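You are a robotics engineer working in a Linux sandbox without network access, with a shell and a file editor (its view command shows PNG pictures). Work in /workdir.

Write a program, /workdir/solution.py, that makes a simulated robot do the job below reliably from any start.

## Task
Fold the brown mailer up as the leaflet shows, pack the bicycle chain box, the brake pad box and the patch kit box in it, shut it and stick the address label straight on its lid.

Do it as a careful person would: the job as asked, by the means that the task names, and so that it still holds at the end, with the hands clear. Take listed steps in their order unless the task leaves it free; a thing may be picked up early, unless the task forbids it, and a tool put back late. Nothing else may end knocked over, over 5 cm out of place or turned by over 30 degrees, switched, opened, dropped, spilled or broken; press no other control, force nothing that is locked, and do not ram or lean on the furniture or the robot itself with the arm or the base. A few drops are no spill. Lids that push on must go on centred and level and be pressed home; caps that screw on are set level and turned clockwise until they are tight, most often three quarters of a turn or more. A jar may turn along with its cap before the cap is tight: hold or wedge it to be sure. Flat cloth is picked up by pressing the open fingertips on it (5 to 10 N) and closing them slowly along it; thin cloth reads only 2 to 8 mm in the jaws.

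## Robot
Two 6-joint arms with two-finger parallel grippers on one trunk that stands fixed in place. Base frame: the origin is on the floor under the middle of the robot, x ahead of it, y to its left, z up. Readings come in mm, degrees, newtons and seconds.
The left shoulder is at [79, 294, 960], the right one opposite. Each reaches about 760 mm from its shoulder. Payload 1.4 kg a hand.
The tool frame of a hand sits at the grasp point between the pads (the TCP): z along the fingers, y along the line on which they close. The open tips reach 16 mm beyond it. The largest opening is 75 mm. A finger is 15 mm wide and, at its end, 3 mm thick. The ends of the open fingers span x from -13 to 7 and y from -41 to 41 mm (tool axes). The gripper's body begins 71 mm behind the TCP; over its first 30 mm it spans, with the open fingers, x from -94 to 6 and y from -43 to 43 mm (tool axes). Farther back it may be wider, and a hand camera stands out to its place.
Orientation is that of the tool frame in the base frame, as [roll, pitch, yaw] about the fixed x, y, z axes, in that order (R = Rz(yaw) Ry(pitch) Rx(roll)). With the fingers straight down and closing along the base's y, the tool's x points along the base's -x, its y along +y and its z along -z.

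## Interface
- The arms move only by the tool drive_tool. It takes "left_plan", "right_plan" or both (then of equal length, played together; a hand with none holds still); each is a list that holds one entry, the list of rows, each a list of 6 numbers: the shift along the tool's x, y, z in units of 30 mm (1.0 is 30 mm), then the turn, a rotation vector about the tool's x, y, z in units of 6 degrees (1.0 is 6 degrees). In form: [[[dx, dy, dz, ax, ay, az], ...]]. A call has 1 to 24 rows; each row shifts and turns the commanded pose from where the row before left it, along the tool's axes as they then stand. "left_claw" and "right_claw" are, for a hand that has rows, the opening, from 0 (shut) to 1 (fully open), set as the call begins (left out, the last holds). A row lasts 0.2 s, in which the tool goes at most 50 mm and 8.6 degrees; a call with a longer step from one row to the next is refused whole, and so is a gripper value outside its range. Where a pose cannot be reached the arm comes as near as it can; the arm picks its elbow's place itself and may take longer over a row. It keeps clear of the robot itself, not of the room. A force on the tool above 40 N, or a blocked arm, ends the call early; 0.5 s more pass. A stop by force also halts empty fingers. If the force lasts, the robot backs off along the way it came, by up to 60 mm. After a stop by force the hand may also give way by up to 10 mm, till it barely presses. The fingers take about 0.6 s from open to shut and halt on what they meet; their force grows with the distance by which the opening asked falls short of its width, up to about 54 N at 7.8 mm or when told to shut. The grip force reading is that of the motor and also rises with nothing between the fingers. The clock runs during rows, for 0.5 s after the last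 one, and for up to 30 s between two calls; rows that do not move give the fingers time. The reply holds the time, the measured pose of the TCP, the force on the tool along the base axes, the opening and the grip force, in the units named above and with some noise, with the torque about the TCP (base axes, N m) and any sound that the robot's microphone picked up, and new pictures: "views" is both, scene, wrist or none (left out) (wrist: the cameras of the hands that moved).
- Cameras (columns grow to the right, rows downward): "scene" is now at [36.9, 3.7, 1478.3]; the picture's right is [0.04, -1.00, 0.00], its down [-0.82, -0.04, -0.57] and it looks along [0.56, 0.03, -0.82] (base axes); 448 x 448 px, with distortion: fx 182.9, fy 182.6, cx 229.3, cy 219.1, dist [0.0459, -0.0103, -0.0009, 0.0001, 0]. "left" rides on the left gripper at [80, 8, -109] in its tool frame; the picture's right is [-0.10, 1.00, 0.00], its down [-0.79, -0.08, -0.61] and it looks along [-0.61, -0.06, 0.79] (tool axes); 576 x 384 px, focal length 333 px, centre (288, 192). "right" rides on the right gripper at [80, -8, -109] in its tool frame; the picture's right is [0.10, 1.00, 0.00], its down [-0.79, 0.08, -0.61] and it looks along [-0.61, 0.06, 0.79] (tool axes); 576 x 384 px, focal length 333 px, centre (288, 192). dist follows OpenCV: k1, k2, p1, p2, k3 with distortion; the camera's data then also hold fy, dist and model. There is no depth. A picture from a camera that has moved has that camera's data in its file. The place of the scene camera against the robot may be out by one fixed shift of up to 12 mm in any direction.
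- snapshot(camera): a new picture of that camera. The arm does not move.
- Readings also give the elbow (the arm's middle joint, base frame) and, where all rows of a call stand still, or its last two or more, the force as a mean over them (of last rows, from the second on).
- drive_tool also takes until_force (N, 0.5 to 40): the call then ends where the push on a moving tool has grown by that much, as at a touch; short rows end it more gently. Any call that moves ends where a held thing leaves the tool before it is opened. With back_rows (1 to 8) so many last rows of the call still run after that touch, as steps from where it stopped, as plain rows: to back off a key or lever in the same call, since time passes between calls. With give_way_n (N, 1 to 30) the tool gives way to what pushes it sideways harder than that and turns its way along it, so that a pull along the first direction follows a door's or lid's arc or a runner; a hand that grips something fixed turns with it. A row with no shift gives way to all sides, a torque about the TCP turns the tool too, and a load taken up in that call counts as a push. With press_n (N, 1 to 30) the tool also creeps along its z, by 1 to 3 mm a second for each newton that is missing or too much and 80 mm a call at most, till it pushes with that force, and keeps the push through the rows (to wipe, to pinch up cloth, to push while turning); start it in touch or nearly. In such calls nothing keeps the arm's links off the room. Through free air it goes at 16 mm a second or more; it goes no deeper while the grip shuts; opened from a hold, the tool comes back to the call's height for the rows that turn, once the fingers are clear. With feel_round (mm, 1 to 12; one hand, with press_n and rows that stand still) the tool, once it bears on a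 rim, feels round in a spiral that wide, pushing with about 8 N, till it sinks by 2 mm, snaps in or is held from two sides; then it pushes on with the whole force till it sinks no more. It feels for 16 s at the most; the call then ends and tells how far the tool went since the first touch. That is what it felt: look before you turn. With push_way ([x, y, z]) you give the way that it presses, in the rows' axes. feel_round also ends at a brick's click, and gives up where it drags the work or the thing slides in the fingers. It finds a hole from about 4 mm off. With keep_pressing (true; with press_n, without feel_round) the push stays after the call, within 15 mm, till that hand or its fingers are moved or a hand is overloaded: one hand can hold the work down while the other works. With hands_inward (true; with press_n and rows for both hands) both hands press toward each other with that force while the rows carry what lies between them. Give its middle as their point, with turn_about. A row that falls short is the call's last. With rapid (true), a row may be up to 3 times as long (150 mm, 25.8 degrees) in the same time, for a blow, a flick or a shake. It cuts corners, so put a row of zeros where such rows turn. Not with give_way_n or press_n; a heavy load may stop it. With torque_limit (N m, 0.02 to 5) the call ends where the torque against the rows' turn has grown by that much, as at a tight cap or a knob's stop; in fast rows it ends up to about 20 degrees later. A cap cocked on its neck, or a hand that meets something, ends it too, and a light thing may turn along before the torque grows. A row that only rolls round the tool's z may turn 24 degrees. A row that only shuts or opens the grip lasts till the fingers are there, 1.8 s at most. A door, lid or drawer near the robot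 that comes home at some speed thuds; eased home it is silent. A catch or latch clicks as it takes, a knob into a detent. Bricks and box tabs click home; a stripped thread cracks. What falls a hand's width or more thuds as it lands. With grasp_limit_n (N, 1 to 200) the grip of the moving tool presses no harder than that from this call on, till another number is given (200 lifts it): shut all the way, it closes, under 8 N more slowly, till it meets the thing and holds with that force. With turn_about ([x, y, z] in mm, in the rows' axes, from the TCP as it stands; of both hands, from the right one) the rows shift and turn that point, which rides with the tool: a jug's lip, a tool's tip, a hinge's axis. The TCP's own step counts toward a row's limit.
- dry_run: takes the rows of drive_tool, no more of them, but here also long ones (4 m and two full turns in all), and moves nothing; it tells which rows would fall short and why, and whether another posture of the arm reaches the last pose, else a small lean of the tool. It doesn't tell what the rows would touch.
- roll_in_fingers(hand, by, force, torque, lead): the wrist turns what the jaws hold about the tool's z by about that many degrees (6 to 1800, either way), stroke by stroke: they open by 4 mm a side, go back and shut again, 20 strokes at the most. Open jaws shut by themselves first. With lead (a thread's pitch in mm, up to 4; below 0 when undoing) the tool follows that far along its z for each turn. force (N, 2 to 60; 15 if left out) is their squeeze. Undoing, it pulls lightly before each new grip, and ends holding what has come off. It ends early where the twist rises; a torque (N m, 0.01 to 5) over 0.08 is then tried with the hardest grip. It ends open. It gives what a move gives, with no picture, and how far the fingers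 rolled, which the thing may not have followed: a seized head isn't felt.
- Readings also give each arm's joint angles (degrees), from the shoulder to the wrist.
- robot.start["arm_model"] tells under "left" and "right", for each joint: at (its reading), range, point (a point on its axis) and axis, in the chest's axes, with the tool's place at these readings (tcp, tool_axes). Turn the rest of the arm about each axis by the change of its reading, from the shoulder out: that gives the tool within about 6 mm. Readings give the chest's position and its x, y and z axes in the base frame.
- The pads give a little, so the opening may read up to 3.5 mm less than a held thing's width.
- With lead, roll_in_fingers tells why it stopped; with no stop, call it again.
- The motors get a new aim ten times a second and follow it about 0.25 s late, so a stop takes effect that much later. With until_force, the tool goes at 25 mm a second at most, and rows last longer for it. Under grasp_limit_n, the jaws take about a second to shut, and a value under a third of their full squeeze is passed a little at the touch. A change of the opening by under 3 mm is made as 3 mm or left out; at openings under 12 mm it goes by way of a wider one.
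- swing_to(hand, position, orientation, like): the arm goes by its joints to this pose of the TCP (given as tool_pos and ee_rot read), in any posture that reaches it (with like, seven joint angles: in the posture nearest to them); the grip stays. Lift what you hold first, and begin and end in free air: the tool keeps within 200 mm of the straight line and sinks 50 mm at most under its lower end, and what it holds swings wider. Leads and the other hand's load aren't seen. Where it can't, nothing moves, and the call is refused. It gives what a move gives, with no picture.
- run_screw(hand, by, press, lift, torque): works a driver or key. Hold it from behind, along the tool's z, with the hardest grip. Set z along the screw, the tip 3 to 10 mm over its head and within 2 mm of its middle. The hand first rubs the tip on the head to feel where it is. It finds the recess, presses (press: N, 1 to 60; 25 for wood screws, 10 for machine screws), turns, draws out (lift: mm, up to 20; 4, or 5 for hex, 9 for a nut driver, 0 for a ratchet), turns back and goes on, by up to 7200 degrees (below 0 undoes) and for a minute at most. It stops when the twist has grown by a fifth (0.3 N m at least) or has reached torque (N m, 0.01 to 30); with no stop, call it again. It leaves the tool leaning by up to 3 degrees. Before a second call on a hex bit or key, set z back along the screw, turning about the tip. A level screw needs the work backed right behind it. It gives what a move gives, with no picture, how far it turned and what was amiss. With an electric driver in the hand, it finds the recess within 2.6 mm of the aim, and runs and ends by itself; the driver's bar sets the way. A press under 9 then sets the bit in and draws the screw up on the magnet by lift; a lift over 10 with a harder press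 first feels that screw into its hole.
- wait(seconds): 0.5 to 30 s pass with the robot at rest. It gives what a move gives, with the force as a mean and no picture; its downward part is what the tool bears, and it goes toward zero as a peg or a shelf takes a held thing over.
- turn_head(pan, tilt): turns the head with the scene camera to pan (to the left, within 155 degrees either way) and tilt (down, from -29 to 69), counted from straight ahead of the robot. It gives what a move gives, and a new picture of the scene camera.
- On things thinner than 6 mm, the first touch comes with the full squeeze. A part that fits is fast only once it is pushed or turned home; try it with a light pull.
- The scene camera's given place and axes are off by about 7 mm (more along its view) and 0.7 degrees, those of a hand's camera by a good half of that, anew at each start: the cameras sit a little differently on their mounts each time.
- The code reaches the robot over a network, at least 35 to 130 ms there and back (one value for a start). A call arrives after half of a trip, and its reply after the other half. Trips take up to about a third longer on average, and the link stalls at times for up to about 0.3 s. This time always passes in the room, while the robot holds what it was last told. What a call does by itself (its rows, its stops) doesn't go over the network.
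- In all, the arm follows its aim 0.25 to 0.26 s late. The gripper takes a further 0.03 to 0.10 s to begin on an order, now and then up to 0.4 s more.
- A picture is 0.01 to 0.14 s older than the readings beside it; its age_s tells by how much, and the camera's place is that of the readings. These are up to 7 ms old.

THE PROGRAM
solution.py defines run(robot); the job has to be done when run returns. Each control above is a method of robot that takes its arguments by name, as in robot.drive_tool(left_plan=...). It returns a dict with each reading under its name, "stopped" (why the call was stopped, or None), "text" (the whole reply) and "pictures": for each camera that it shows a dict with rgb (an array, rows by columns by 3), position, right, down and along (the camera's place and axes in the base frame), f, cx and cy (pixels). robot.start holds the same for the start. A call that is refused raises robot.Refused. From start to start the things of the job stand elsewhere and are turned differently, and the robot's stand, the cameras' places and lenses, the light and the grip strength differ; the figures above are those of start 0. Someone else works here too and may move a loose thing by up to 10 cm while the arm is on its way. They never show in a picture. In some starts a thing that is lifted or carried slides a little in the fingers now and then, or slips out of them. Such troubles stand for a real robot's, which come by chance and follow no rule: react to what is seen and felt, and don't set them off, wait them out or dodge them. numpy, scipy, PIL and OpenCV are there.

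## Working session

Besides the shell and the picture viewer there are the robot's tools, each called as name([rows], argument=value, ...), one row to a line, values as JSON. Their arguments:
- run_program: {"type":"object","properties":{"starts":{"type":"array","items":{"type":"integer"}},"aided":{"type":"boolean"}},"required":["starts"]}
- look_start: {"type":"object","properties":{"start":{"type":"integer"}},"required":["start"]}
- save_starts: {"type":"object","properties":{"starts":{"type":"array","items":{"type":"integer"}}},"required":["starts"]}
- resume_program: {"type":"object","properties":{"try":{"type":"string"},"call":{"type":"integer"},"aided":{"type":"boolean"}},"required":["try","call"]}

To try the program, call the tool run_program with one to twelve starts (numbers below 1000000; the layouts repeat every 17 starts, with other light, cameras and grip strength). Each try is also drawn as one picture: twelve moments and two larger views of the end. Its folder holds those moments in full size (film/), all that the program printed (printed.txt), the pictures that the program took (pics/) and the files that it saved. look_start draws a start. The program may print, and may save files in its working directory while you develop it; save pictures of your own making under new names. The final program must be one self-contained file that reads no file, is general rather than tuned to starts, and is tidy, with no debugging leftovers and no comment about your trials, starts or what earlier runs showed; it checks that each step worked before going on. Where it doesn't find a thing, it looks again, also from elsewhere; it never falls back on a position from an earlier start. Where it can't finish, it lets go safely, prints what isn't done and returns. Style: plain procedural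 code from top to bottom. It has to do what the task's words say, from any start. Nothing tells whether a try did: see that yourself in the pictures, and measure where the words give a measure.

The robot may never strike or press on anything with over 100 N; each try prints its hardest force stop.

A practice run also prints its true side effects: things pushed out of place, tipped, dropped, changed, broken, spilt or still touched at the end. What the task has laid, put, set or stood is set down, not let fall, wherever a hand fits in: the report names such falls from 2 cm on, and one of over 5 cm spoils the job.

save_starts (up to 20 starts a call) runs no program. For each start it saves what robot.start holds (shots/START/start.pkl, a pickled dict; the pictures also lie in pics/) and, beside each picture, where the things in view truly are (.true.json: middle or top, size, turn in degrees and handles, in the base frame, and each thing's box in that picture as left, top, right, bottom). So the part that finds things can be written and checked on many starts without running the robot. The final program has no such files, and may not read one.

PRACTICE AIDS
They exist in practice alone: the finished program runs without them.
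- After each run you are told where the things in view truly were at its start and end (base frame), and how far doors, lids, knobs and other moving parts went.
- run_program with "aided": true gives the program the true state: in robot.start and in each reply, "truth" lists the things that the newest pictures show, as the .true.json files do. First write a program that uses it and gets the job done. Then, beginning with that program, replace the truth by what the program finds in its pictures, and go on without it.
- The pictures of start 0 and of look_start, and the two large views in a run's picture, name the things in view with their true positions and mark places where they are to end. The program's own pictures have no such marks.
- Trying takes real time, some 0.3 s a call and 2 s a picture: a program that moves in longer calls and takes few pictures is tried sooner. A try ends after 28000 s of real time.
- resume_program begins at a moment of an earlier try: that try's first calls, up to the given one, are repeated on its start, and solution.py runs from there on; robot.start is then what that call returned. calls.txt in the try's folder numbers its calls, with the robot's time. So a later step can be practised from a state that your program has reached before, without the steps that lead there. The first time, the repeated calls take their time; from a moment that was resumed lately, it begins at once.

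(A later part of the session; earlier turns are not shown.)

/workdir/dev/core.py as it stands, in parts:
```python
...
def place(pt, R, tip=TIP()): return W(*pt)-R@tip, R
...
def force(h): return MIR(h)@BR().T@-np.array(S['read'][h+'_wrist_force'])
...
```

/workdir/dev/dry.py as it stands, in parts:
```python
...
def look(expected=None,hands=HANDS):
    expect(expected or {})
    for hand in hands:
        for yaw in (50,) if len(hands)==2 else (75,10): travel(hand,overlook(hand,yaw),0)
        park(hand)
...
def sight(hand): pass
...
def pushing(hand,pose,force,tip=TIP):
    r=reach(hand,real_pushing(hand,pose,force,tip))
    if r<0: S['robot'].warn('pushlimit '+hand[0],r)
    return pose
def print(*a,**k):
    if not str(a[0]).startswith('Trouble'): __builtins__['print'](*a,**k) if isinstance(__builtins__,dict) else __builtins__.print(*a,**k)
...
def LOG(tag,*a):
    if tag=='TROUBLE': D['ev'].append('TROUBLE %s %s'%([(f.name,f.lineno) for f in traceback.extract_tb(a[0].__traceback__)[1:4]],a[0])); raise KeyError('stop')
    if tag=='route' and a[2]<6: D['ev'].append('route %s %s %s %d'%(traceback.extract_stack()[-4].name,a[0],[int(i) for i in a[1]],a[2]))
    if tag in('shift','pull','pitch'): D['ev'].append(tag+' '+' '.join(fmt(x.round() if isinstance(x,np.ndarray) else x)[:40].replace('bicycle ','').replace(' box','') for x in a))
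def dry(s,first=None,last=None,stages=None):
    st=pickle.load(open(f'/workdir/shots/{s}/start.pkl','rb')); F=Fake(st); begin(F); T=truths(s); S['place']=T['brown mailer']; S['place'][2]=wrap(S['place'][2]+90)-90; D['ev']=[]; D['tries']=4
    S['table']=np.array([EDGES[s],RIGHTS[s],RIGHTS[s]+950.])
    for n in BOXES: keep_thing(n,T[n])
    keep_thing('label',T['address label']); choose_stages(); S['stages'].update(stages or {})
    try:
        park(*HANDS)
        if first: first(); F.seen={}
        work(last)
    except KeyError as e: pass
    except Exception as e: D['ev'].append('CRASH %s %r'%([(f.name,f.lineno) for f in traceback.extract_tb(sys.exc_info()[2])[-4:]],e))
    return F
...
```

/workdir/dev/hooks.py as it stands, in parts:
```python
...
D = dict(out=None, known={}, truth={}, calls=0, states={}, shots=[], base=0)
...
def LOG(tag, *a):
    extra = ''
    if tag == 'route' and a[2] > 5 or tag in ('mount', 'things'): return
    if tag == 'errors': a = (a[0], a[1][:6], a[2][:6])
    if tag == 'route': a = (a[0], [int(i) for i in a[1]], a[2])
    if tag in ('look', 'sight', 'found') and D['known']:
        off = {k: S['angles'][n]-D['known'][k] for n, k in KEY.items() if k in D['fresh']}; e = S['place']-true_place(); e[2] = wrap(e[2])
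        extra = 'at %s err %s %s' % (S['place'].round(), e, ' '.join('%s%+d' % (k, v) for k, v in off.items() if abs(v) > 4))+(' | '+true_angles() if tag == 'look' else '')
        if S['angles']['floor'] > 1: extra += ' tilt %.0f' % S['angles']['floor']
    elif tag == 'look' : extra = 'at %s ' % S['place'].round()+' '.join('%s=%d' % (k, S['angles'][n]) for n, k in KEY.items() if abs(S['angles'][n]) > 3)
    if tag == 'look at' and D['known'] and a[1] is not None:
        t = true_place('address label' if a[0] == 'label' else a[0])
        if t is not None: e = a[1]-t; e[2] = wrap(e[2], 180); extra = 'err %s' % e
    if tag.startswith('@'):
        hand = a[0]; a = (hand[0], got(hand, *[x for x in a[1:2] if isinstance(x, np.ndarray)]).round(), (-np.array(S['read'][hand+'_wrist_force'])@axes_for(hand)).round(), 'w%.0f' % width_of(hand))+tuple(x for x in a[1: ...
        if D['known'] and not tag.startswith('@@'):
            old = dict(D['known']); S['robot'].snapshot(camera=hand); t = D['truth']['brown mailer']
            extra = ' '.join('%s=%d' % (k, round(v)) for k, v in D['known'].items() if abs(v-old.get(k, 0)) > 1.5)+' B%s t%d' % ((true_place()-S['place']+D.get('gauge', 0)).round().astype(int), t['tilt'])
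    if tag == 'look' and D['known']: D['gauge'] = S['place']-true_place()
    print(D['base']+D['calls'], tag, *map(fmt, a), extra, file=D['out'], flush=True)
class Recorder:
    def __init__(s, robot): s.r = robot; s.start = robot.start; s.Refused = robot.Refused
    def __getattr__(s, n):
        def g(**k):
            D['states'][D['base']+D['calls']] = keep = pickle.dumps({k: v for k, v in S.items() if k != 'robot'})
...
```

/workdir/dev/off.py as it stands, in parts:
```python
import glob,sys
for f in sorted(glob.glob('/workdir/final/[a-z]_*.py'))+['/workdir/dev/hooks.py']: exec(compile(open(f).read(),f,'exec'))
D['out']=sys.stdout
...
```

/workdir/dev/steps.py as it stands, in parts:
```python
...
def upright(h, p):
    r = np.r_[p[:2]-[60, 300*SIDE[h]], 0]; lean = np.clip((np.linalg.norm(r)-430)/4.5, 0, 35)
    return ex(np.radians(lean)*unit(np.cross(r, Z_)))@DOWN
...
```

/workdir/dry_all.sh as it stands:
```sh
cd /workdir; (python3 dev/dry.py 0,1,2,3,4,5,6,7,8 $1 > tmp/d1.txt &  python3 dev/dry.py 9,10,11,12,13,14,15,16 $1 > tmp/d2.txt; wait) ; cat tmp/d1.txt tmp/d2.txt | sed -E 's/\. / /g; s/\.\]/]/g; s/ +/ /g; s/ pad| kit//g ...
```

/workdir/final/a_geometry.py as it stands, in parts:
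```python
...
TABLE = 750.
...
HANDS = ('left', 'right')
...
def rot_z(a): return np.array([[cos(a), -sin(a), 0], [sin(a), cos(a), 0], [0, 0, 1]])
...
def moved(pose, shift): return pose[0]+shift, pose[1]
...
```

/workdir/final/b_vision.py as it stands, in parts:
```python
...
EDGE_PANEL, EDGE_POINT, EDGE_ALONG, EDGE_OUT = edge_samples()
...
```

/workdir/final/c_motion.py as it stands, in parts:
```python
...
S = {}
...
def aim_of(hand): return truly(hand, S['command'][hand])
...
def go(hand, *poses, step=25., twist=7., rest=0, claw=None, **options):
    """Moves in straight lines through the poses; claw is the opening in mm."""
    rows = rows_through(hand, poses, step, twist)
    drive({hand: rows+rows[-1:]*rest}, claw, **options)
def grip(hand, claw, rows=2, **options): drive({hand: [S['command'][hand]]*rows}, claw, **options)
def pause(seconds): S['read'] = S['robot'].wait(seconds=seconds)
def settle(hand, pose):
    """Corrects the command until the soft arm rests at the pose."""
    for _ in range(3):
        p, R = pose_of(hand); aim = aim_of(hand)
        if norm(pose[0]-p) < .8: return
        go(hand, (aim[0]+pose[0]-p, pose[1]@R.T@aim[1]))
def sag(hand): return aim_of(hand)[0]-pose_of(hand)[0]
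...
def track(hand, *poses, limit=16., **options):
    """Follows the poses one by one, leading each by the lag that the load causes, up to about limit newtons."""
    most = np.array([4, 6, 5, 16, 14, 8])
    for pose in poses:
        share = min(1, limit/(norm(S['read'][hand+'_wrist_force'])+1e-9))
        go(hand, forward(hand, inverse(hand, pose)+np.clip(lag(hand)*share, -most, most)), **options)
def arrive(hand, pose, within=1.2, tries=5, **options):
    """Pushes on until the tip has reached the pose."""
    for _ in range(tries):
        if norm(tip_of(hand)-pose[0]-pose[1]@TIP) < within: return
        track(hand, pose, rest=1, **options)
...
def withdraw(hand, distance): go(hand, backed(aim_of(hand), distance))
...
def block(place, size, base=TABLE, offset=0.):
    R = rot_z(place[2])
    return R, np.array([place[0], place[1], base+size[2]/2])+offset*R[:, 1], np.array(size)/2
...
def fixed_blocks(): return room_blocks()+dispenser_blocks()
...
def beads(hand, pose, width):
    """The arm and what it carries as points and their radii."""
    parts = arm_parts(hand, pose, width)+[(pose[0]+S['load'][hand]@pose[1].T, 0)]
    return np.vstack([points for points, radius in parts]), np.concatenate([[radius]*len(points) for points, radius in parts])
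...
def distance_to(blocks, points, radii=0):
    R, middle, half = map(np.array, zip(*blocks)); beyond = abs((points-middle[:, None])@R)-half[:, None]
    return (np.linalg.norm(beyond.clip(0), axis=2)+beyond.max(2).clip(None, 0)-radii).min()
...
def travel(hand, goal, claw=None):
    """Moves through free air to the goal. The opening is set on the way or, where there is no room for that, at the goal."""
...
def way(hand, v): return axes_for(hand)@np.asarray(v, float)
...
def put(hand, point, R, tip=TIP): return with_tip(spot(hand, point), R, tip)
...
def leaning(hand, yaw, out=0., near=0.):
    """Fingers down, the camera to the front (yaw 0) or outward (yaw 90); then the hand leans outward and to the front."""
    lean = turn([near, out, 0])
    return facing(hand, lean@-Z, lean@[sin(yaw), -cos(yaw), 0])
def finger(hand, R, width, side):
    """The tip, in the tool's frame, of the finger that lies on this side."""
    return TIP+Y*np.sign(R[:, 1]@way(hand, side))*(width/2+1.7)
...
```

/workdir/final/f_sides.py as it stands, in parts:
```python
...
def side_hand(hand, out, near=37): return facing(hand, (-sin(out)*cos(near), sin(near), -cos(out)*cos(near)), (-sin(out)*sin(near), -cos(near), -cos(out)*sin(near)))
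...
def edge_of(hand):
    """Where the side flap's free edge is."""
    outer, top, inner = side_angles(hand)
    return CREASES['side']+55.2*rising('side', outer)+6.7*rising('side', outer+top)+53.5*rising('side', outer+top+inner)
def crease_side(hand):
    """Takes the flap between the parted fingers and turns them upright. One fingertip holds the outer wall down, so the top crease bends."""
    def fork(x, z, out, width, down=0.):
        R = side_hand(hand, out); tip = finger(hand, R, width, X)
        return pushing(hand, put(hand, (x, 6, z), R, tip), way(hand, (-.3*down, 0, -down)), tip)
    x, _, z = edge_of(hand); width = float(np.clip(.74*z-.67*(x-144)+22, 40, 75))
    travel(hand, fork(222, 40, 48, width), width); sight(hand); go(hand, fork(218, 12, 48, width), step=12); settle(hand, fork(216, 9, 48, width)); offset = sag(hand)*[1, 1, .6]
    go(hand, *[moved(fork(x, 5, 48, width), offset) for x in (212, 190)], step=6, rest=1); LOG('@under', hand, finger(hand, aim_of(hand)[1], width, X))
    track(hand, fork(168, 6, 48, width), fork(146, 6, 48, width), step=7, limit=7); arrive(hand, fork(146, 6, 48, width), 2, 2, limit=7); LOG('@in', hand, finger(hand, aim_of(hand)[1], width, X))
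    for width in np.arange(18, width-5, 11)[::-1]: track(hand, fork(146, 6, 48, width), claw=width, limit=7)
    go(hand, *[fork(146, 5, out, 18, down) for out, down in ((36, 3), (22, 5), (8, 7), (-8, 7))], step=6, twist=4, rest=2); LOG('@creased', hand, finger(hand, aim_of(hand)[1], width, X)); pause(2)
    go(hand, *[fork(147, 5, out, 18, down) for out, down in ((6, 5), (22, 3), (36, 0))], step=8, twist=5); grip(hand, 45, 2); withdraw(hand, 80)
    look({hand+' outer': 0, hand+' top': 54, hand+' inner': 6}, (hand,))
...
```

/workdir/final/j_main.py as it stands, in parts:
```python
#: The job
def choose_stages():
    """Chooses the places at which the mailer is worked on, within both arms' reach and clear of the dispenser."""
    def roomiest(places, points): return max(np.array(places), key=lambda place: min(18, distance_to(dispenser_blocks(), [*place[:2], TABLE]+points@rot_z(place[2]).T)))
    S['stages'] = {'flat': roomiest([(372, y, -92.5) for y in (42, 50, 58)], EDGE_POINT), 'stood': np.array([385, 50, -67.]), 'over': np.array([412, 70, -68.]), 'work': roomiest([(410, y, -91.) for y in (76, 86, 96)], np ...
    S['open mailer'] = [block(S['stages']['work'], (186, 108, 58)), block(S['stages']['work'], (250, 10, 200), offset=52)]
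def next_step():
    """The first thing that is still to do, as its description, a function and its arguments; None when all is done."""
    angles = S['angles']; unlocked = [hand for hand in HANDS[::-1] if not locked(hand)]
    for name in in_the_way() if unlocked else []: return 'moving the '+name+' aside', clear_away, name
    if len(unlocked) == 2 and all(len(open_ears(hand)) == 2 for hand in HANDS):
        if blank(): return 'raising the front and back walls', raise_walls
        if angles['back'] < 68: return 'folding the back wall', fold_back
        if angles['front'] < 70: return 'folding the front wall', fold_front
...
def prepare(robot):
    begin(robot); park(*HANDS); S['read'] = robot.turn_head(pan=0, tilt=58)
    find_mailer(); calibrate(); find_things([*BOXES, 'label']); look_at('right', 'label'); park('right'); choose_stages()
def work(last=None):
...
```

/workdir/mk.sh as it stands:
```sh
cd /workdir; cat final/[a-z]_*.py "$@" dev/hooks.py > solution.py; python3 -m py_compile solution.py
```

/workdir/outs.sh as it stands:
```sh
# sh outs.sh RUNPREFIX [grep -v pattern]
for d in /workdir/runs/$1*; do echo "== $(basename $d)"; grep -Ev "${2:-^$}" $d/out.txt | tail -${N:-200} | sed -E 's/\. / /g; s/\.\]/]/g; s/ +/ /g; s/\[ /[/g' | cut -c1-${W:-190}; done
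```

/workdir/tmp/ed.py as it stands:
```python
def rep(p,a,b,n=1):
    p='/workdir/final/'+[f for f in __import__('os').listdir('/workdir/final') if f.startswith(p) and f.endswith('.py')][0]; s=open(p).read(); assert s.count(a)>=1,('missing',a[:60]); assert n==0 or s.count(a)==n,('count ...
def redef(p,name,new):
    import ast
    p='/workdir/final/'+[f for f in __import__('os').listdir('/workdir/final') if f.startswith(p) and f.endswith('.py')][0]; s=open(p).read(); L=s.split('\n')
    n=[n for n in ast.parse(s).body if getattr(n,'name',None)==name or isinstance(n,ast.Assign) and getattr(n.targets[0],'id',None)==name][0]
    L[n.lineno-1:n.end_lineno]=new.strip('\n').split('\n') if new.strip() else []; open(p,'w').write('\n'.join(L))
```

```bash
cd /workdir; python3 - <<'E'
exec(open('/workdir/tmp/ed.py').read())
redef('f_','crease_side','''
def forking(hand, x, z, out, width, down=0.):
    """The outer fingertip of the parted jaws at this place by the side flap, bearing down with this force."""
    R = side_hand(hand, out); tip = finger(hand, R, width, X)
    return pushing(hand, put(hand, (x, 6, z), R, tip), way(hand, (-.3*down, 0, -down)), tip)
def crease_side(hand):
    """Takes the flap between the parted fingers and turns them upright. One fingertip holds the outer wall down, so the top crease bends."""
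    x, _, z = edge_of(hand); width = float(np.clip(.74*z-.67*(x-144)+22, 40, 75)); inside = forking(hand, 146, 6, 48, width)
    travel(hand, forking(hand, 215, 45, 40, width), width); sight(hand); go(hand, forking(hand, 215, 14, 46, width), step=12); settle(hand, forking(hand, 214, 9, 46, width)); offset = sag(hand)*[1, 1, .6]
    go(hand, *[moved(forking(hand, x, 5, 47, width), offset) for x in (211, 190)], step=6, rest=1); LOG('@under', hand, finger(hand, aim_of(hand)[1], width, X))
    track(hand, forking(hand, 168, 6, 48, width), inside, step=7, limit=7); arrive(hand, inside, 2, 2, limit=7); LOG('@in', hand, finger(hand, aim_of(hand)[1], width, X))
    for width in np.arange(18, width-5, 11)[::-1]: track(hand, forking(hand, 146, 6, 48, width), claw=width, limit=7)
    go(hand, *[forking(hand, 146, 5, out, 18, down) for out, down in ((36, 3), (22, 5), (8, 7), (-8, 7))], step=6, twist=4, rest=2); LOG('@creased', hand, finger(hand, aim_of(hand)[1], width, X)); pause(2)
    go(hand, *[forking(hand, 147, 5, out, 18, down) for out, down in ((6, 5), (22, 3), (36, 0))], step=8, twist=5); grip(hand, 45, 2); withdraw(hand, 80)
    look({hand+' outer': 0, hand+' top': 54, hand+' inner': 6}, (hand,))
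''')
redef('j_','choose_stages','''
def choose_stages():
    """Chooses the places at which the mailer is worked on, within both arms' reach and clear of what stands round it."""
    blocks = fixed_blocks()[1:]; place = S['place']
    def lying(place): return min(18, distance_to(blocks, [*place[:2], TABLE]+EDGE_POINT@rot_z(place[2]).T))
    def working(place):
        S['place'] = place; poses = [(hand, pose) for hand in HANDS for pose in (forking(hand, 215, 14, 47, 40), put(hand, (105, 25, 24), leaning(hand, -8, 44, 28)))]
        return min(16, *[distance_to(blocks, *beads(hand, pose, 40)) for hand, pose in poses])
    flat = max(np.array([(372, y, -92.5) for y in (42, 50, 58)]), key=lying); work = max(np.array([(410, y, -91.) for y in (76, 86, 66, 96, 56, 46, 36)]), key=working)
    S['stages'] = {'flat': flat, 'stood': np.array([385, 50, -67.]), 'over': np.array([412, 70, -68.]), 'work': work}; S['place'] = place; LOG('stages', flat, work)
    S['open mailer'] = [block(work, (186, 108, 58)), block(work, (250, 10, 200), offset=52)]
''')
E
sed -i "s/    if tag in('shift','pull','pitch')/    if tag=='stages': D['ev'].append('y%d'%a[1][1])\n    if tag in('shift','pull','pitch')/" dev/dry.py; sh dry_all.sh sticking | sed -E 's/shift [a-z]+ \[[^]]*\] [0-9]+ \[[^]]*\]( \|)?//g'
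```

```text
== 0 calls 482 t 889 y76 | 
 card-feeder travel 0
== 1 calls 492 t 899 y76 |  
== 2 calls 493 t 902 y76 |  
== 3 calls 481 t 881 y76 | 
== 4 calls 482 t 891 y76 | 
== 5 calls 486 t 895 y76 |  pull chain [641 286 -68]
== 6 calls 540 t 1049 y76 |  pull brake [626 315 -103] | 
== 7 calls 515 t 957 y86 |   
== 8 calls 494 t 904 y76 |  
== 9 calls 503 t 929 y76 |  
 feeder r shift_box>pick 9
== 10 calls 493 t 903 y76 |  
== 11 calls 492 t 896 y76 |  
== 12 calls 498 t 913 y76 |  pull brake [646 288 -110] | 
== 13 calls 494 t 904 y76 |  
== 14 calls 492 t 901 y76 |  
== 15 calls 493 t 898 y46 |  
 box l raise_walls>press 0
== 16 calls 493 t 899 y76 |  
```

```bash
cd /workdir; python3 - <<'E'
p='/workdir/dev/hooks.py'; s=open(p).read()
s=s.replace("    print(D['base']+D['calls'], tag, *map(fmt, a), extra, file=D['out'], flush=True)\n","    print(D['base']+D['calls'], tag, *map(fmt, a), extra, file=D['out'], flush=True)\n    if D.get('strict'):\n        if tag == 'TROUBLE' or tag == 'STEP' and a[0] == D.get('step') and a[0][:4] not in ('movi', 'pack'): raise KeyError('strict')\n        if tag == 'STEP': D['step'] = a[0]\n")
open(p,'w').write(s)
E
cat > dev/f2.py <<'E'
def main(robot):
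    D['strict']=1; D['tries']=3; prepare(robot); work('sticking')
E
sh mk.sh dev/f2.py
```

```text
(no output)
```

run_program(starts=[0,7,15], aided=true)

```text
start 0: the program ran to its end; ended at 808 s after 458 calls; force stops 1, the hardest at 40 N; side effects: spares mailer left side is still touched; spares mailer left inner is still touched; spares mailer right inner is still touched; picture: runs/084_start0/film.png
truly, at the start (base frame, mm): brown mailer middle [489.0, -9.0, 751.0], turned -64.0 degrees; bicycle chain box middle [526.0, 278.0, 760.0], turned 155.0 degrees; brown mailer inside top [493.0, -7.0, 753.0], turned -64.0 degrees; brake pad box middle [481.0, 412.0, 759.0], turned -81.0 degrees; patch kit box middle [412.0, -264.0, 760.0], turned -2.0 degrees; address label middle [525.0, -269.0, 826.0], turned -106.0 degrees; brown mailer left inner wall middle [412.0, 150.0, 751.0], turned to -0.0 degrees (shut 90.0, open 0.0); brown mailer left wall top middle [425.0, 123.0, 751.0], turned to -0.0 degrees (shut 90.0, open 0.0); brown mailer front wall middle [421.0, -42.0, 751.0], turned to 0.0 degrees (shut 90.0, open 0.0); brown mailer left outer wall middle [438.0, 96.0, 751.0], turned to -0.0 degrees (shut 90.0, open 0.0); brown mailer left front ear middle [375.0, 54.0, 751.0], turned to -0.0 degrees (shut 90.0, open 0.0); brown mailer right front ear middle [468.0, -137.0, 751.0], turned to -0.0 degrees (shut 90.0, open 0.0); brown mailer left back ear middle [510.0, 120.0, 751.0], turned to 0.0 degrees (shut 90.0, open 0.0); brown mailer right outer wall middle [540.0, -113.0, 751.0], turned to -0.0 degrees (shut 90.0, open 0.0); brown mailer right wall top middle [554.0, -141.0, 751.0], turned to -0.0 degrees (shut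 90.0, open 0.0); brown mailer left lid wing middle [583.0, 145.0, 751.0], turned to 0.0 degrees (shut 90.0, open 0.0)
truly, at the end (base frame, mm): brown mailer middle [411.0, 73.0, 752.0], turned -89.0 degrees; bicycle chain box middle [526.0, 278.0, 760.0], turned 155.0 degrees; brown mailer inside top [415.0, 73.0, 754.0], turned -89.0 degrees; brown mailer left inner wall middle [410.0, 155.0, 782.0], turned to 110.7 degrees (shut 90.0, open 0.0); brown mailer left outer wall middle [409.0, 162.0, 779.0], turned to 89.9 degrees (shut 90.0, open 0.0); brown mailer left wall top middle [409.0, 158.0, 808.0], turned to 69.3 degrees (shut 90.0, open 0.0); brown mailer left front ear middle [379.0, 158.0, 780.0], turned to 89.5 degrees (shut 90.0, open 0.0); brown mailer left back ear middle [440.0, 159.0, 780.0], turned to 89.5 degrees (shut 90.0, open 0.0); brown mailer right inner wall middle [412.0, 5.0, 799.0], turned to 73.3 degrees (shut 90.0, open 0.0); brown mailer front wall middle [359.0, 72.0, 779.0], turned to 83.5 degrees (shut 90.0, open 0.0); brown mailer back wall middle [463.0, 74.0, 780.0], turned to 83.4 degrees (shut 90.0, open 0.0); brown mailer right outer wall middle [413.0, -19.0, 780.0], turned to 81.3 degrees (shut 90.0, open 0.0); brown mailer right wall top middle [413.0, -21.0, 810.0], turned to 53.1 degrees (shut 90.0, open 0.0); brown mailer left lid wing middle [470.0, 172.0, 853.0], turned to -0.2 degrees (shut 90.0, open 0.0); brown mailer lid middle [472.0, 75.0, 854.0], turned to -0.4 degrees (shut 90.0, open 0.0); brown mailer right lid wing middle [474.0, -22.0, 855.0], turned to 0.1 degrees (shut 90.0, open 0.0)
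truly, parts that move: brown mailer left inner wall turns from 90 (shut) to 0 (open) degrees: -0 at the start, -0 to 110.7 on the way, 110.7 at the end; brown mailer left wall top turns from 90 (shut) to 0 (open) degrees: -0 at the start, -0 to 90.6 on the way, 69.3 at the end; brown mailer front wall turns from 90 (shut) to 0 (open) degrees: 0 at the start, -1.8 to 147.4 on the way, 83.5 at the end; brown mailer left outer wall turns from 90 (shut) to 0 (open) degrees: -0 at the start, -0 to 90.4 on the way, 89.9 at the end; brown mailer left front ear turns from 90 (shut) to 0 (open) degrees: -0 at the start, -25.5 to 138.2 on the way, 89.5 at the end; brown mailer right front ear turns from 90 (shut) to 0 (open) degrees: -0 at the start, -25.5 to 137.3 on the way, 87.7 at the end; brown mailer left back ear turns from 90 (shut) to 0 (open) degrees: 0 at the start, -18.4 to 140.7 on the way, 89.5 at the end; brown mailer right outer wall turns from 90 (shut) to 0 (open) degrees: -0 at the start, -0 to 91 on the way, 81.3 at the end
Trouble while folding the left side wall: the arm was stopped: stopped in row 3 (right hand): the force on the tool passed its limit at 40 N (the readings are from after the stop); the commanded pose is now the measured one

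start 7: the program ran to its end; ended at 924 s after 514 calls; force stops 0; side effects: none; picture: runs/084_start7/film.png
truly, at the start (base frame, mm): brown mailer middle [444.0, -48.0, 751.0], turned -53.0 degrees; bicycle chain box middle [360.0, 280.0, 760.0], turned -56.0 degrees; brown mailer inside top [447.0, -46.0, 753.0], turned -53.0 degrees; brake pad box middle [469.0, 208.0, 759.0], turned -97.0 degrees; patch kit box middle [326.0, -269.0, 760.0], turned -115.0 degrees; address label middle [441.0, -313.0, 826.0], turned -92.0 degrees; brown mailer left inner wall middle [338.0, 93.0, 751.0], turned to -0.0 degrees (shut 90.0, open 0.0); brown mailer left front ear middle [320.0, -8.0, 751.0], turned to -0.0 degrees (shut 90.0, open 0.0); brown mailer left wall top middle [356.0, 69.0, 751.0], turned to -0.0 degrees (shut 90.0, open 0.0); brown mailer right front ear middle [447.0, -178.0, 751.0], turned to -0.0 degrees (shut 90.0, open 0.0); brown mailer left outer wall middle [375.0, 45.0, 751.0], turned to -0.0 degrees (shut 90.0, open 0.0); brown mailer front wall middle [383.0, -94.0, 751.0], turned to 0.0 degrees (shut 90.0, open 0.0); label feeder middle [494.0, -315.0, 787.0], turned -92.0 degrees; brown mailer left back ear middle [441.0, 82.0, 751.0], turned to 0.0 degrees (shut 90.0, open 0.0); brown mailer right outer wall middle [513.0, -141.0, 751.0], turned to -0.0 degrees (shut 90.0, open 0.0); brown mailer right wall top middle [532.0, -166.0, 751.0], turned to -0.0 degrees (shut 90.0, open 0.0)
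truly, at the end (base frame, mm): brown mailer middle [412.0, 94.0, 751.0], turned -93.0 degrees; bicycle chain box middle [540.0, 298.0, 760.0], turned 30.0 degrees; brown mailer inside top [416.0, 94.0, 753.0], turned -93.0 degrees; brake pad box middle [579.0, 217.0, 759.0], turned -119.0 degrees; patch kit box middle [326.0, -269.0, 760.0], turned -115.0 degrees; address label middle [441.0, -313.0, 826.0], turned -92.0 degrees; brown mailer left wall top middle [418.0, 216.0, 798.0], turned to 52.5 degrees (shut 90.0, open 0.0); brown mailer left front ear middle [385.0, 184.0, 780.0], turned to 80.5 degrees (shut 90.0, open 0.0); brown mailer left inner wall middle [417.0, 189.0, 807.0], turned to 64.1 degrees (shut 90.0, open 0.0); brown mailer left outer wall middle [418.0, 199.0, 773.0], turned to 51.4 degrees (shut 90.0, open 0.0); brown mailer left lid wing middle [480.0, 187.0, 853.0], turned to -0.5 degrees (shut 90.0, open 0.0); brown mailer front wall middle [359.0, 97.0, 778.0], turned to 82.9 degrees (shut 90.0, open 0.0); brown mailer left back ear middle [448.0, 180.0, 780.0], turned to 81.4 degrees (shut 90.0, open 0.0); label feeder middle [494.0, -315.0, 787.0], turned -92.0 degrees; brown mailer tuck flap middle [485.0, 90.0, 923.0], turned to -0.0 degrees (shut 90.0, open 0.0); brown mailer lid middle [474.0, 91.0, 853.0], turned to -1.4 degrees (shut 90.0, open 0.0)
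truly, parts that move: brown mailer left inner wall turns from 90 (shut) to 0 (open) degrees: -0 at the start, -0 to 111.7 on the way, 64.1 at the end; brown mailer left front ear turns from 90 (shut) to 0 (open) degrees: -0 at the start, -27.8 to 137 on the way, 80.5 at the end; brown mailer left wall top turns from 90 (shut) to 0 (open) degrees: -0 at the start, -0 to 94.6 on the way, 52.5 at the end; brown mailer right front ear turns from 90 (shut) to 0 (open) degrees: -0 at the start, -27.8 to 140.2 on the way, 89.3 at the end; brown mailer left outer wall turns from 90 (shut) to 0 (open) degrees: -0 at the start, -0 to 90.4 on the way, 51.4 at the end; brown mailer front wall turns from 90 (shut) to 0 (open) degrees: 0 at the start, 0 to 148.4 on the way, 82.9 at the end; brown mailer left back ear turns from 90 (shut) to 0 (open) degrees: 0 at the start, -17.7 to 142.1 on the way, 81.4 at the end; brown mailer right outer wall turns from 90 (shut) to 0 (open) degrees: -0 at the start, -0 to 91 on the way, 89.5 at the end

start 15: the program ran to its end; ended at 825 s after 479 calls; force stops 1, the hardest at 40 N; side effects: spares mailer right roll is still touched; spares mailer left side is still touched; spares mailer left inner is still touched; picture: runs/084_start15/film.png
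truly, at the start (base frame, mm): brown mailer middle [424.0, 14.0, 751.0], turned -76.0 degrees; bicycle chain box middle [395.0, 282.0, 760.0], turned -135.0 degrees; brown mailer inside top [428.0, 15.0, 753.0], turned -76.0 degrees; brake pad box middle [511.0, 257.0, 759.0], turned -126.0 degrees; patch kit box middle [389.0, -343.0, 760.0], turned 155.0 degrees; address label middle [590.0, -299.0, 826.0], turned -68.0 degrees; brown mailer left front ear middle [325.0, 99.0, 751.0], turned to -0.0 degrees (shut 90.0, open 0.0); brown mailer right front ear middle [377.0, -107.0, 751.0], turned to -0.0 degrees (shut 90.0, open 0.0); brown mailer left outer wall middle [396.0, 127.0, 751.0], turned to -0.0 degrees (shut 90.0, open 0.0); brown mailer left wall top middle [388.0, 157.0, 751.0], turned to -0.0 degrees (shut 90.0, open 0.0); brown mailer left inner wall middle [381.0, 186.0, 751.0], turned to -0.0 degrees (shut 90.0, open 0.0); brown mailer front wall middle [350.0, -5.0, 751.0], turned to 0.0 degrees (shut 90.0, open 0.0); brown mailer right outer wall middle [453.0, -98.0, 751.0], turned to -0.0 degrees (shut 90.0, open 0.0); brown mailer right wall top middle [460.0, -128.0, 751.0], turned to -0.0 degrees (shut 90.0, open 0.0); brown mailer left back ear middle [471.0, 135.0, 751.0], turned to 0.0 degrees (shut 90.0, open 0.0); brown mailer right inner wall middle [467.0, -157.0, 751.0], turned to -0.0 degrees (shut 90.0, open 0.0)
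truly, at the end (base frame, mm): brown mailer middle [416.0, 43.0, 752.0], turned -91.0 degrees; bicycle chain box middle [582.0, 332.0, 760.0], turned 180.0 degrees; brown mailer inside top [420.0, 43.0, 753.0], turned -91.0 degrees; brake pad box middle [515.0, 257.0, 759.0], turned -126.0 degrees; brown mailer left inner wall middle [418.0, 125.0, 782.0], turned to 110.7 degrees (shut 90.0, open 0.0); brown mailer left outer wall middle [418.0, 131.0, 779.0], turned to 90.0 degrees (shut 90.0, open 0.0); brown mailer right wall top middle [414.0, -42.0, 807.0], turned to 81.3 degrees (shut 90.0, open 0.0); brown mailer left wall top middle [418.0, 128.0, 808.0], turned to 69.4 degrees (shut 90.0, open 0.0); brown mailer left front ear middle [389.0, 129.0, 778.0], turned to 89.5 degrees (shut 90.0, open 0.0); brown mailer right inner wall middle [415.0, -38.0, 781.0], turned to 97.8 degrees (shut 90.0, open 0.0); brown mailer right outer wall middle [414.0, -46.0, 779.0], turned to 89.5 degrees (shut 90.0, open 0.0); brown mailer right lid wing middle [468.0, -55.0, 854.0], turned to -1.2 degrees (shut 90.0, open 0.0); brown mailer left lid wing middle [471.0, 139.0, 854.0], turned to -0.8 degrees (shut 90.0, open 0.0); brown mailer front wall middle [366.0, 44.0, 779.0], turned to 88.4 degrees (shut 90.0, open 0.0); brown mailer back wall middle [466.0, 42.0, 779.0], turned to 88.3 degrees (shut 90.0, open 0.0); brown mailer lid middle [469.0, 42.0, 854.0], turned to -1.3 degrees (shut 90.0, open 0.0)
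truly, parts that move: brown mailer left front ear turns from 90 (shut) to 0 (open) degrees: -0 at the start, -27.8 to 138.5 on the way, 89.5 at the end; brown mailer right front ear turns from 90 (shut) to 0 (open) degrees: -0 at the start, -27.8 to 138.5 on the way, 89.4 at the end; brown mailer left outer wall turns from 90 (shut) to 0 (open) degrees: -0 at the start, -0 to 90.4 on the way, 90 at the end; brown mailer left wall top turns from 90 (shut) to 0 (open) degrees: -0 at the start, -0 to 99.4 on the way, 69.4 at the end; brown mailer left inner wall turns from 90 (shut) to 0 (open) degrees: -0 at the start, -0 to 110.7 on the way, 110.7 at the end; brown mailer front wall turns from 90 (shut) to 0 (open) degrees: 0 at the start, -0.1 to 148.1 on the way, 88.4 at the end; brown mailer right outer wall turns from 90 (shut) to 0 (open) degrees: -0 at the start, -0 to 90.7 on the way, 89.5 at the end; brown mailer right wall top turns from 90 (shut) to 0 (open) degrees: -0 at the start, -0 to 99.4 on the way, 81.3 at the end
Trouble while folding the left side wall: the arm was stopped: stopped in row 4 (right hand): the force on the tool passed its limit at 40 N (the readings are from after the stop); the commanded pose is now the measured one
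```

```bash
cd /workdir
for s in 0 7 15; do W=140 sh outs.sh 084_start$s 'found|errors|sight|route|@@' | awk '/right ears/{p=1} /right side/{q=1} q||p&&/look/||/TROUBLE|!!|==/' | sed -E 's/ at \[[^]]*\]//'; done
```

```text
== 084_start0
224 look 0.95 err [0.7 3.7 -0.1] lbe+5 lwt+7 | fw=87 bw=80 lfe=-11 lbe=-5 rfe=-11 rbe=-4
258 look 0.93 err [0.1 3.9 -0.1] lwt+7 | fw=82 bw=76 lfe=-11 lbe=-5 rfe=78 rbe=81
291 look 0.95 err [-0.5 4.9 -0.3] lwt+9 liw-4 | fw=81 bw=76 lfe=77 lbe=80 rfe=78 rbe=81
291 STEP folding the right side wall 
306 @caught r [187 -22 40] [-8 1 -3] w50 rwt=18 riw=25 B[0 0 0] t0
314 @under r [192 4 4] [2 -0 -1] w40 B[0 0 0] t0
317 @in r [147 5 6] [-2 1 0] w40 rwt=12 riw=16 row=10 B[0 0 0] t0
321 @creased r [144 1 8] [-4 3 -11] w18 rwt=82 row=0 B[0 0 0] t0
331 look 0.92 err [-1.2 4.6 -0.2] lfe-7 llw+124 lwt+7 | fw=81 bw=76 lfe=77 lbe=80 rfe=78 rbe=81 rwt~82 riw~16
348 @up r [73 -2 69] [-2 1 0] w62 rfe=90 row=90 rbe=90 B[0 -1 0] t0
352 @rolled r [70 5 48] [-2 2 -2] w40 rfe=95 rwt=72 riw=36 rbe=99 B[0 -1 0] t0
363 @drawn l [95 -1 48] [-1 -2 -17] w46 lfe=73 rfe=90 lbe=77 rwt=76 riw=30 rbe=90 B[0 3 0] t0
368 @rolled r [75 5 22] [1 -0 -3] w25 rwt=99 riw=59 B[0 3 0] t0
370 @squeezed r [81 7 24] [2 -1 -2] w8 lbe=79 rwt=68 riw=112 B[2 4 0] t0
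376 @locked r [81 7 24] [-0 1 0] w22 riw=109 B[2 4 0] t0
386 look 0.93 err [-0.3 4.9 0.5] rfe-6 rbe+14 rwt+8 riw-19 | fw=92 bw=88 lfe=73 lbe=80 rfe=90 rbe=89 row=90 rwt=70 riw=108
386 STEP folding the left side wall 
403 @caught l [188 -25 35] [-7 2 -2] w50 liw=24 lwt=18 bw=84 B[0 -2 0] t0
413 @under l [192 5 5] [-0 -1 -1] w39 B[1 -2 0] t0
417 @in l [146 5 5] [-1 1 1] w40 liw=16 lwt=12 low=10 B[1 -2 0] t0
421 @creased l [145 2 7] [-3 3 -12] w18 lwt=80 low=0 B[1 -2 0] t0
431 look 0.94 err [-0.8 5.7 0.5] rfe-6 rbe+14 rwt+8 riw-17 | fw=89 bw=83 lfe=74 lbe=80 lwt~80 liw~17 rfe=89 rbe=89 row=90 rw
448 @up l [74 0 71] [-1 -1 -1] w62 lfe=89 low=89 fw=84 lbe=89 B[0 0 0] t0
452 @rolled l [70 4 47] [-0 1 -2] w40 liw=19 lwt=87 B[0 0 0] t0
457 @rolled l [78 6 22] [1 -1 -3] w24 liw=69 lwt=91 riw=78 row=84 B[0 0 0] t0
458 !! at 40 N (the readings are from after the stop); the commanded pose is now the measured one
458 TROUBLE the arm was stopped: stopped in row 3 (right hand): the force on the tool passed its limit at 40 N (the readings are from after 
CRASH [('run', 1174), ('main', 1114), ('work', 1110), ('LOG', 1148)] KeyError('strict')
END calls 458 sim 808.2 real 1561 cpu 63
== 084_start7
294 look 0.86 err [8.6 -1.3 0.2] lfe+15 lbe+5 lwt+8 | fw=83 bw=76 lfe=-12 lbe=-4 rfe=80 rbe=85
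327 look 0.94 err [7.1 -1.4 0.2] lwt+4 riw+7 | fw=82 bw=75 lfe=77 lbe=81 rfe=80 rbe=85
327 STEP folding the right side wall 
344 @caught r [189 -20 37] [-7 1 -2] w50 rwt=17 riw=22 B[1 0 0] t0
354 @under r [193 6 4] [-1 1 -1] w40 B[1 2 0] t0
357 @in r [147 6 5] [-1 1 -0] w40 row=11 rwt=12 riw=14 B[1 2 0] t0
361 @creased r [144 3 8] [-4 4 -12] w18 row=0 rwt=87 riw=12 B[1 2 0] t0
371 look 0.91 err [6.9 -1.1 0.3] | fw=82 bw=75 lfe=77 lbe=81 rfe=80 rbe=85 rwt~87 riw~12
388 @up r [74 -3 69] [-1 -2 1] w62 rfe=91 row=90 rbe=92 B[0 0 0] t0
392 @rolled r [70 3 49] [-4 2 -1] w41 rfe=94 rwt=73 rbe=100 riw=34 B[0 0 0] t0
403 @drawn l [92 -1 48] [-2 1 -18] w45 rfe=90 lbe=78 lfe=66 rwt=76 rbe=90 riw=25 B[2 4 1] t0
408 @rolled r [75 6 25] [1 -1 -4] w23 rwt=99 riw=59 B[2 4 1] t0
410 @squeezed r [82 8 26] [0 0 -5] w8 rwt=69 riw=111 B[2 5 1] t0
416 @locked r [82 9 26] [-1 0 0] w22 rwt=73 riw=106 B[2 4 1] t0
426 look 0.92 err [9.7 -1.1 -0.2] rfe-6 rbe+14 rwt-9 riw-7 | fw=91 bw=91 lfe=66 lbe=80 rfe=89 rbe=89 row=90 rwt=76 riw=103
426 STEP folding the left side wall 
443 @caught l [185 -21 35] [-6 0 -1] w50 liw=29 lwt=18 bw=83 B[3 -2 0] t0
453 @under l [190 4 3] [-0 -2 -0] w40 B[3 -3 0] t0
457 @in l [147 6 5] [-2 -0 -0] w40 liw=19 lwt=11 low=9 B[3 -3 0] t0
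461 @creased l [143 2 6] [-4 4 -13] w17 liw=13 fw=87 lwt=95 low=0 B[4 -3 0] t0
471 look 0.93 err [6.7 -1 -0 ] fw+15 rfe-6 rbe+14 rwt-4 | fw=87 bw=83 lfe~67 lbe=80 lwt~95 liw~13 rfe=89 rbe=89 row=90 rwt=7
487 @up l [74 -1 70] [-2 0 -0] w62 fw=81 low=90 lbe=90 lfe=90 B[0 -1 0] t0
491 @rolled l [70 5 48] [1 1 0] w40 liw=25 lwt=81 B[0 -1 0] t0
496 @rolled l [77 3 18] [0 -1 -2] w24 liw=73 lwt=88 B[0 -1 0] t0
498 @squeezed l [86 4 18] [-0 2 -4] w9 liw=112 lwt=68 B[0 -1 0] t0
504 @locked l [84 5 19] [1 -0 -1] w22 liw=99 B[0 -1 0] t0
514 look 0.87 err [8.5 -2.1 -0.2] lfe+13 lbe+10 rfe-7 rbe+13 rwt-9 riw-5 | fw=83 bw=83 lfe=80 lbe=81 low=51 lwt=52 liw=64 rf
514 STEP folding the left side wall 
CRASH [('run', 1174), ('main', 1114), ('work', 1105), ('LOG', 1148)] KeyError('strict')
END calls 514 sim 923.8 real 1779 cpu 69
== 084_start15
255 look 0.95 err [5.6 2.7 0.9] lwt+5 rwt+4 | fw=82 bw=76 lfe=-12 lbe=-4 rfe=79 rbe=82
289 look 0.93 err [5.5 3.1 1 ] lwt+9 rwt+6 | fw=82 bw=77 lfe=79 lbe=82 rfe=79 rbe=82
289 STEP folding the right side wall 
310 @caught r [192 -21 32] [-7 0 -2] w50 riw=18 rwt=17 B[3 1 0] t0
320 @under r [194 4 3] [-1 1 -1] w40 riw=6 rwt=5 row=2 B[2 2 0] t0
323 @in r [146 5 4] [-2 0 -1] w40 riw=12 rwt=12 row=12 B[2 2 0] t0
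327 @creased r [145 1 8] [-4 3 -12] w18 rwt=85 row=0 B[2 2 0] t0
337 look 0.95 err [2.7 3.2 1.1] lwt+6 | fw=82 bw=77 lfe=79 lbe=81 rfe=79 rbe=82 rwt~85 riw~12
354 @up r [74 -3 70] [-1 0 1] w62 rfe=90 row=90 rbe=90 B[0 0 0] t0
358 @rolled r [70 5 50] [-3 2 -2] w41 riw=32 rwt=73 rbe=96 B[0 0 0] t0
369 @drawn l [89 2 50] [-2 2 -18] w46 lfe=75 riw=25 rwt=77 rbe=90 B[0 4 1] t0
374 @rolled r [75 6 24] [-0 0 -3] w24 riw=58 rwt=99 B[0 4 1] t0
376 @squeezed r [83 7 24] [0 1 -3] w8 riw=111 rwt=70 B[1 4 1] t0
382 @locked r [81 7 24] [-0 -0 -1] w22 riw=108 rwt=71 B[1 4 1] t0
392 look 0.94 err [4.9 3 0.3] rfe-6 rbe-5 rwt-13 riw-4 | fw=89 bw=91 lfe=75 lbe=82 rfe=89 rbe=89 row=90 rwt=75 riw=104
392 STEP folding the left side wall 
414 @caught l [188 -24 35] [-7 1 -4] w51 liw=23 lwt=18 B[1 -1 0] t0
424 @under l [193 8 4] [0 -1 -0] w40 B[2 -2 1] t0
427 @in l [145 5 6] [-0 0 -1] w41 liw=16 lwt=13 low=10 B[2 -2 1] t0
431 @creased l [143 2 7] [-3 3 -12] w18 liw=11 lwt=88 low=0 B[2 -2 1] t0
441 look 0.92 err [3.4 3.8 0.4] rfe-7 rbe-5 rwt-17 | fw=89 bw=87 lfe~75 lbe=82 lwt~88 liw~11 rfe=89 rbe=89 row=90 rwt=77 riw
458 @up l [74 2 73] [-1 1 0] w62 lfe=90 low=90 lbe=90 fw=84 B[0 0 0] t0
462 @rolled l [70 6 48] [-1 0 -1] w40 liw=17 lwt=88 B[0 0 0] t0
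469 !! heard: click
473 @drawn r [86 -6 57] [-1 2 -22] w47 riw=98 rwt=81 B[0 -1 0] t0
478 @rolled l [77 5 24] [0 1 -5] w24 liw=59 lwt=99 B[0 -1 0] t0
479 !! at 40 N (the readings are from after the stop); the commanded pose is now the measured one
479 TROUBLE the arm was stopped: stopped in row 4 (right hand): the force on the tool passed its limit at 40 N (the readings are from after 
CRASH [('run', 1174), ('main', 1114), ('work', 1110), ('LOG', 1148)] KeyError('strict')
END calls 479 sim 825.4 real 1641 cpu 62
```

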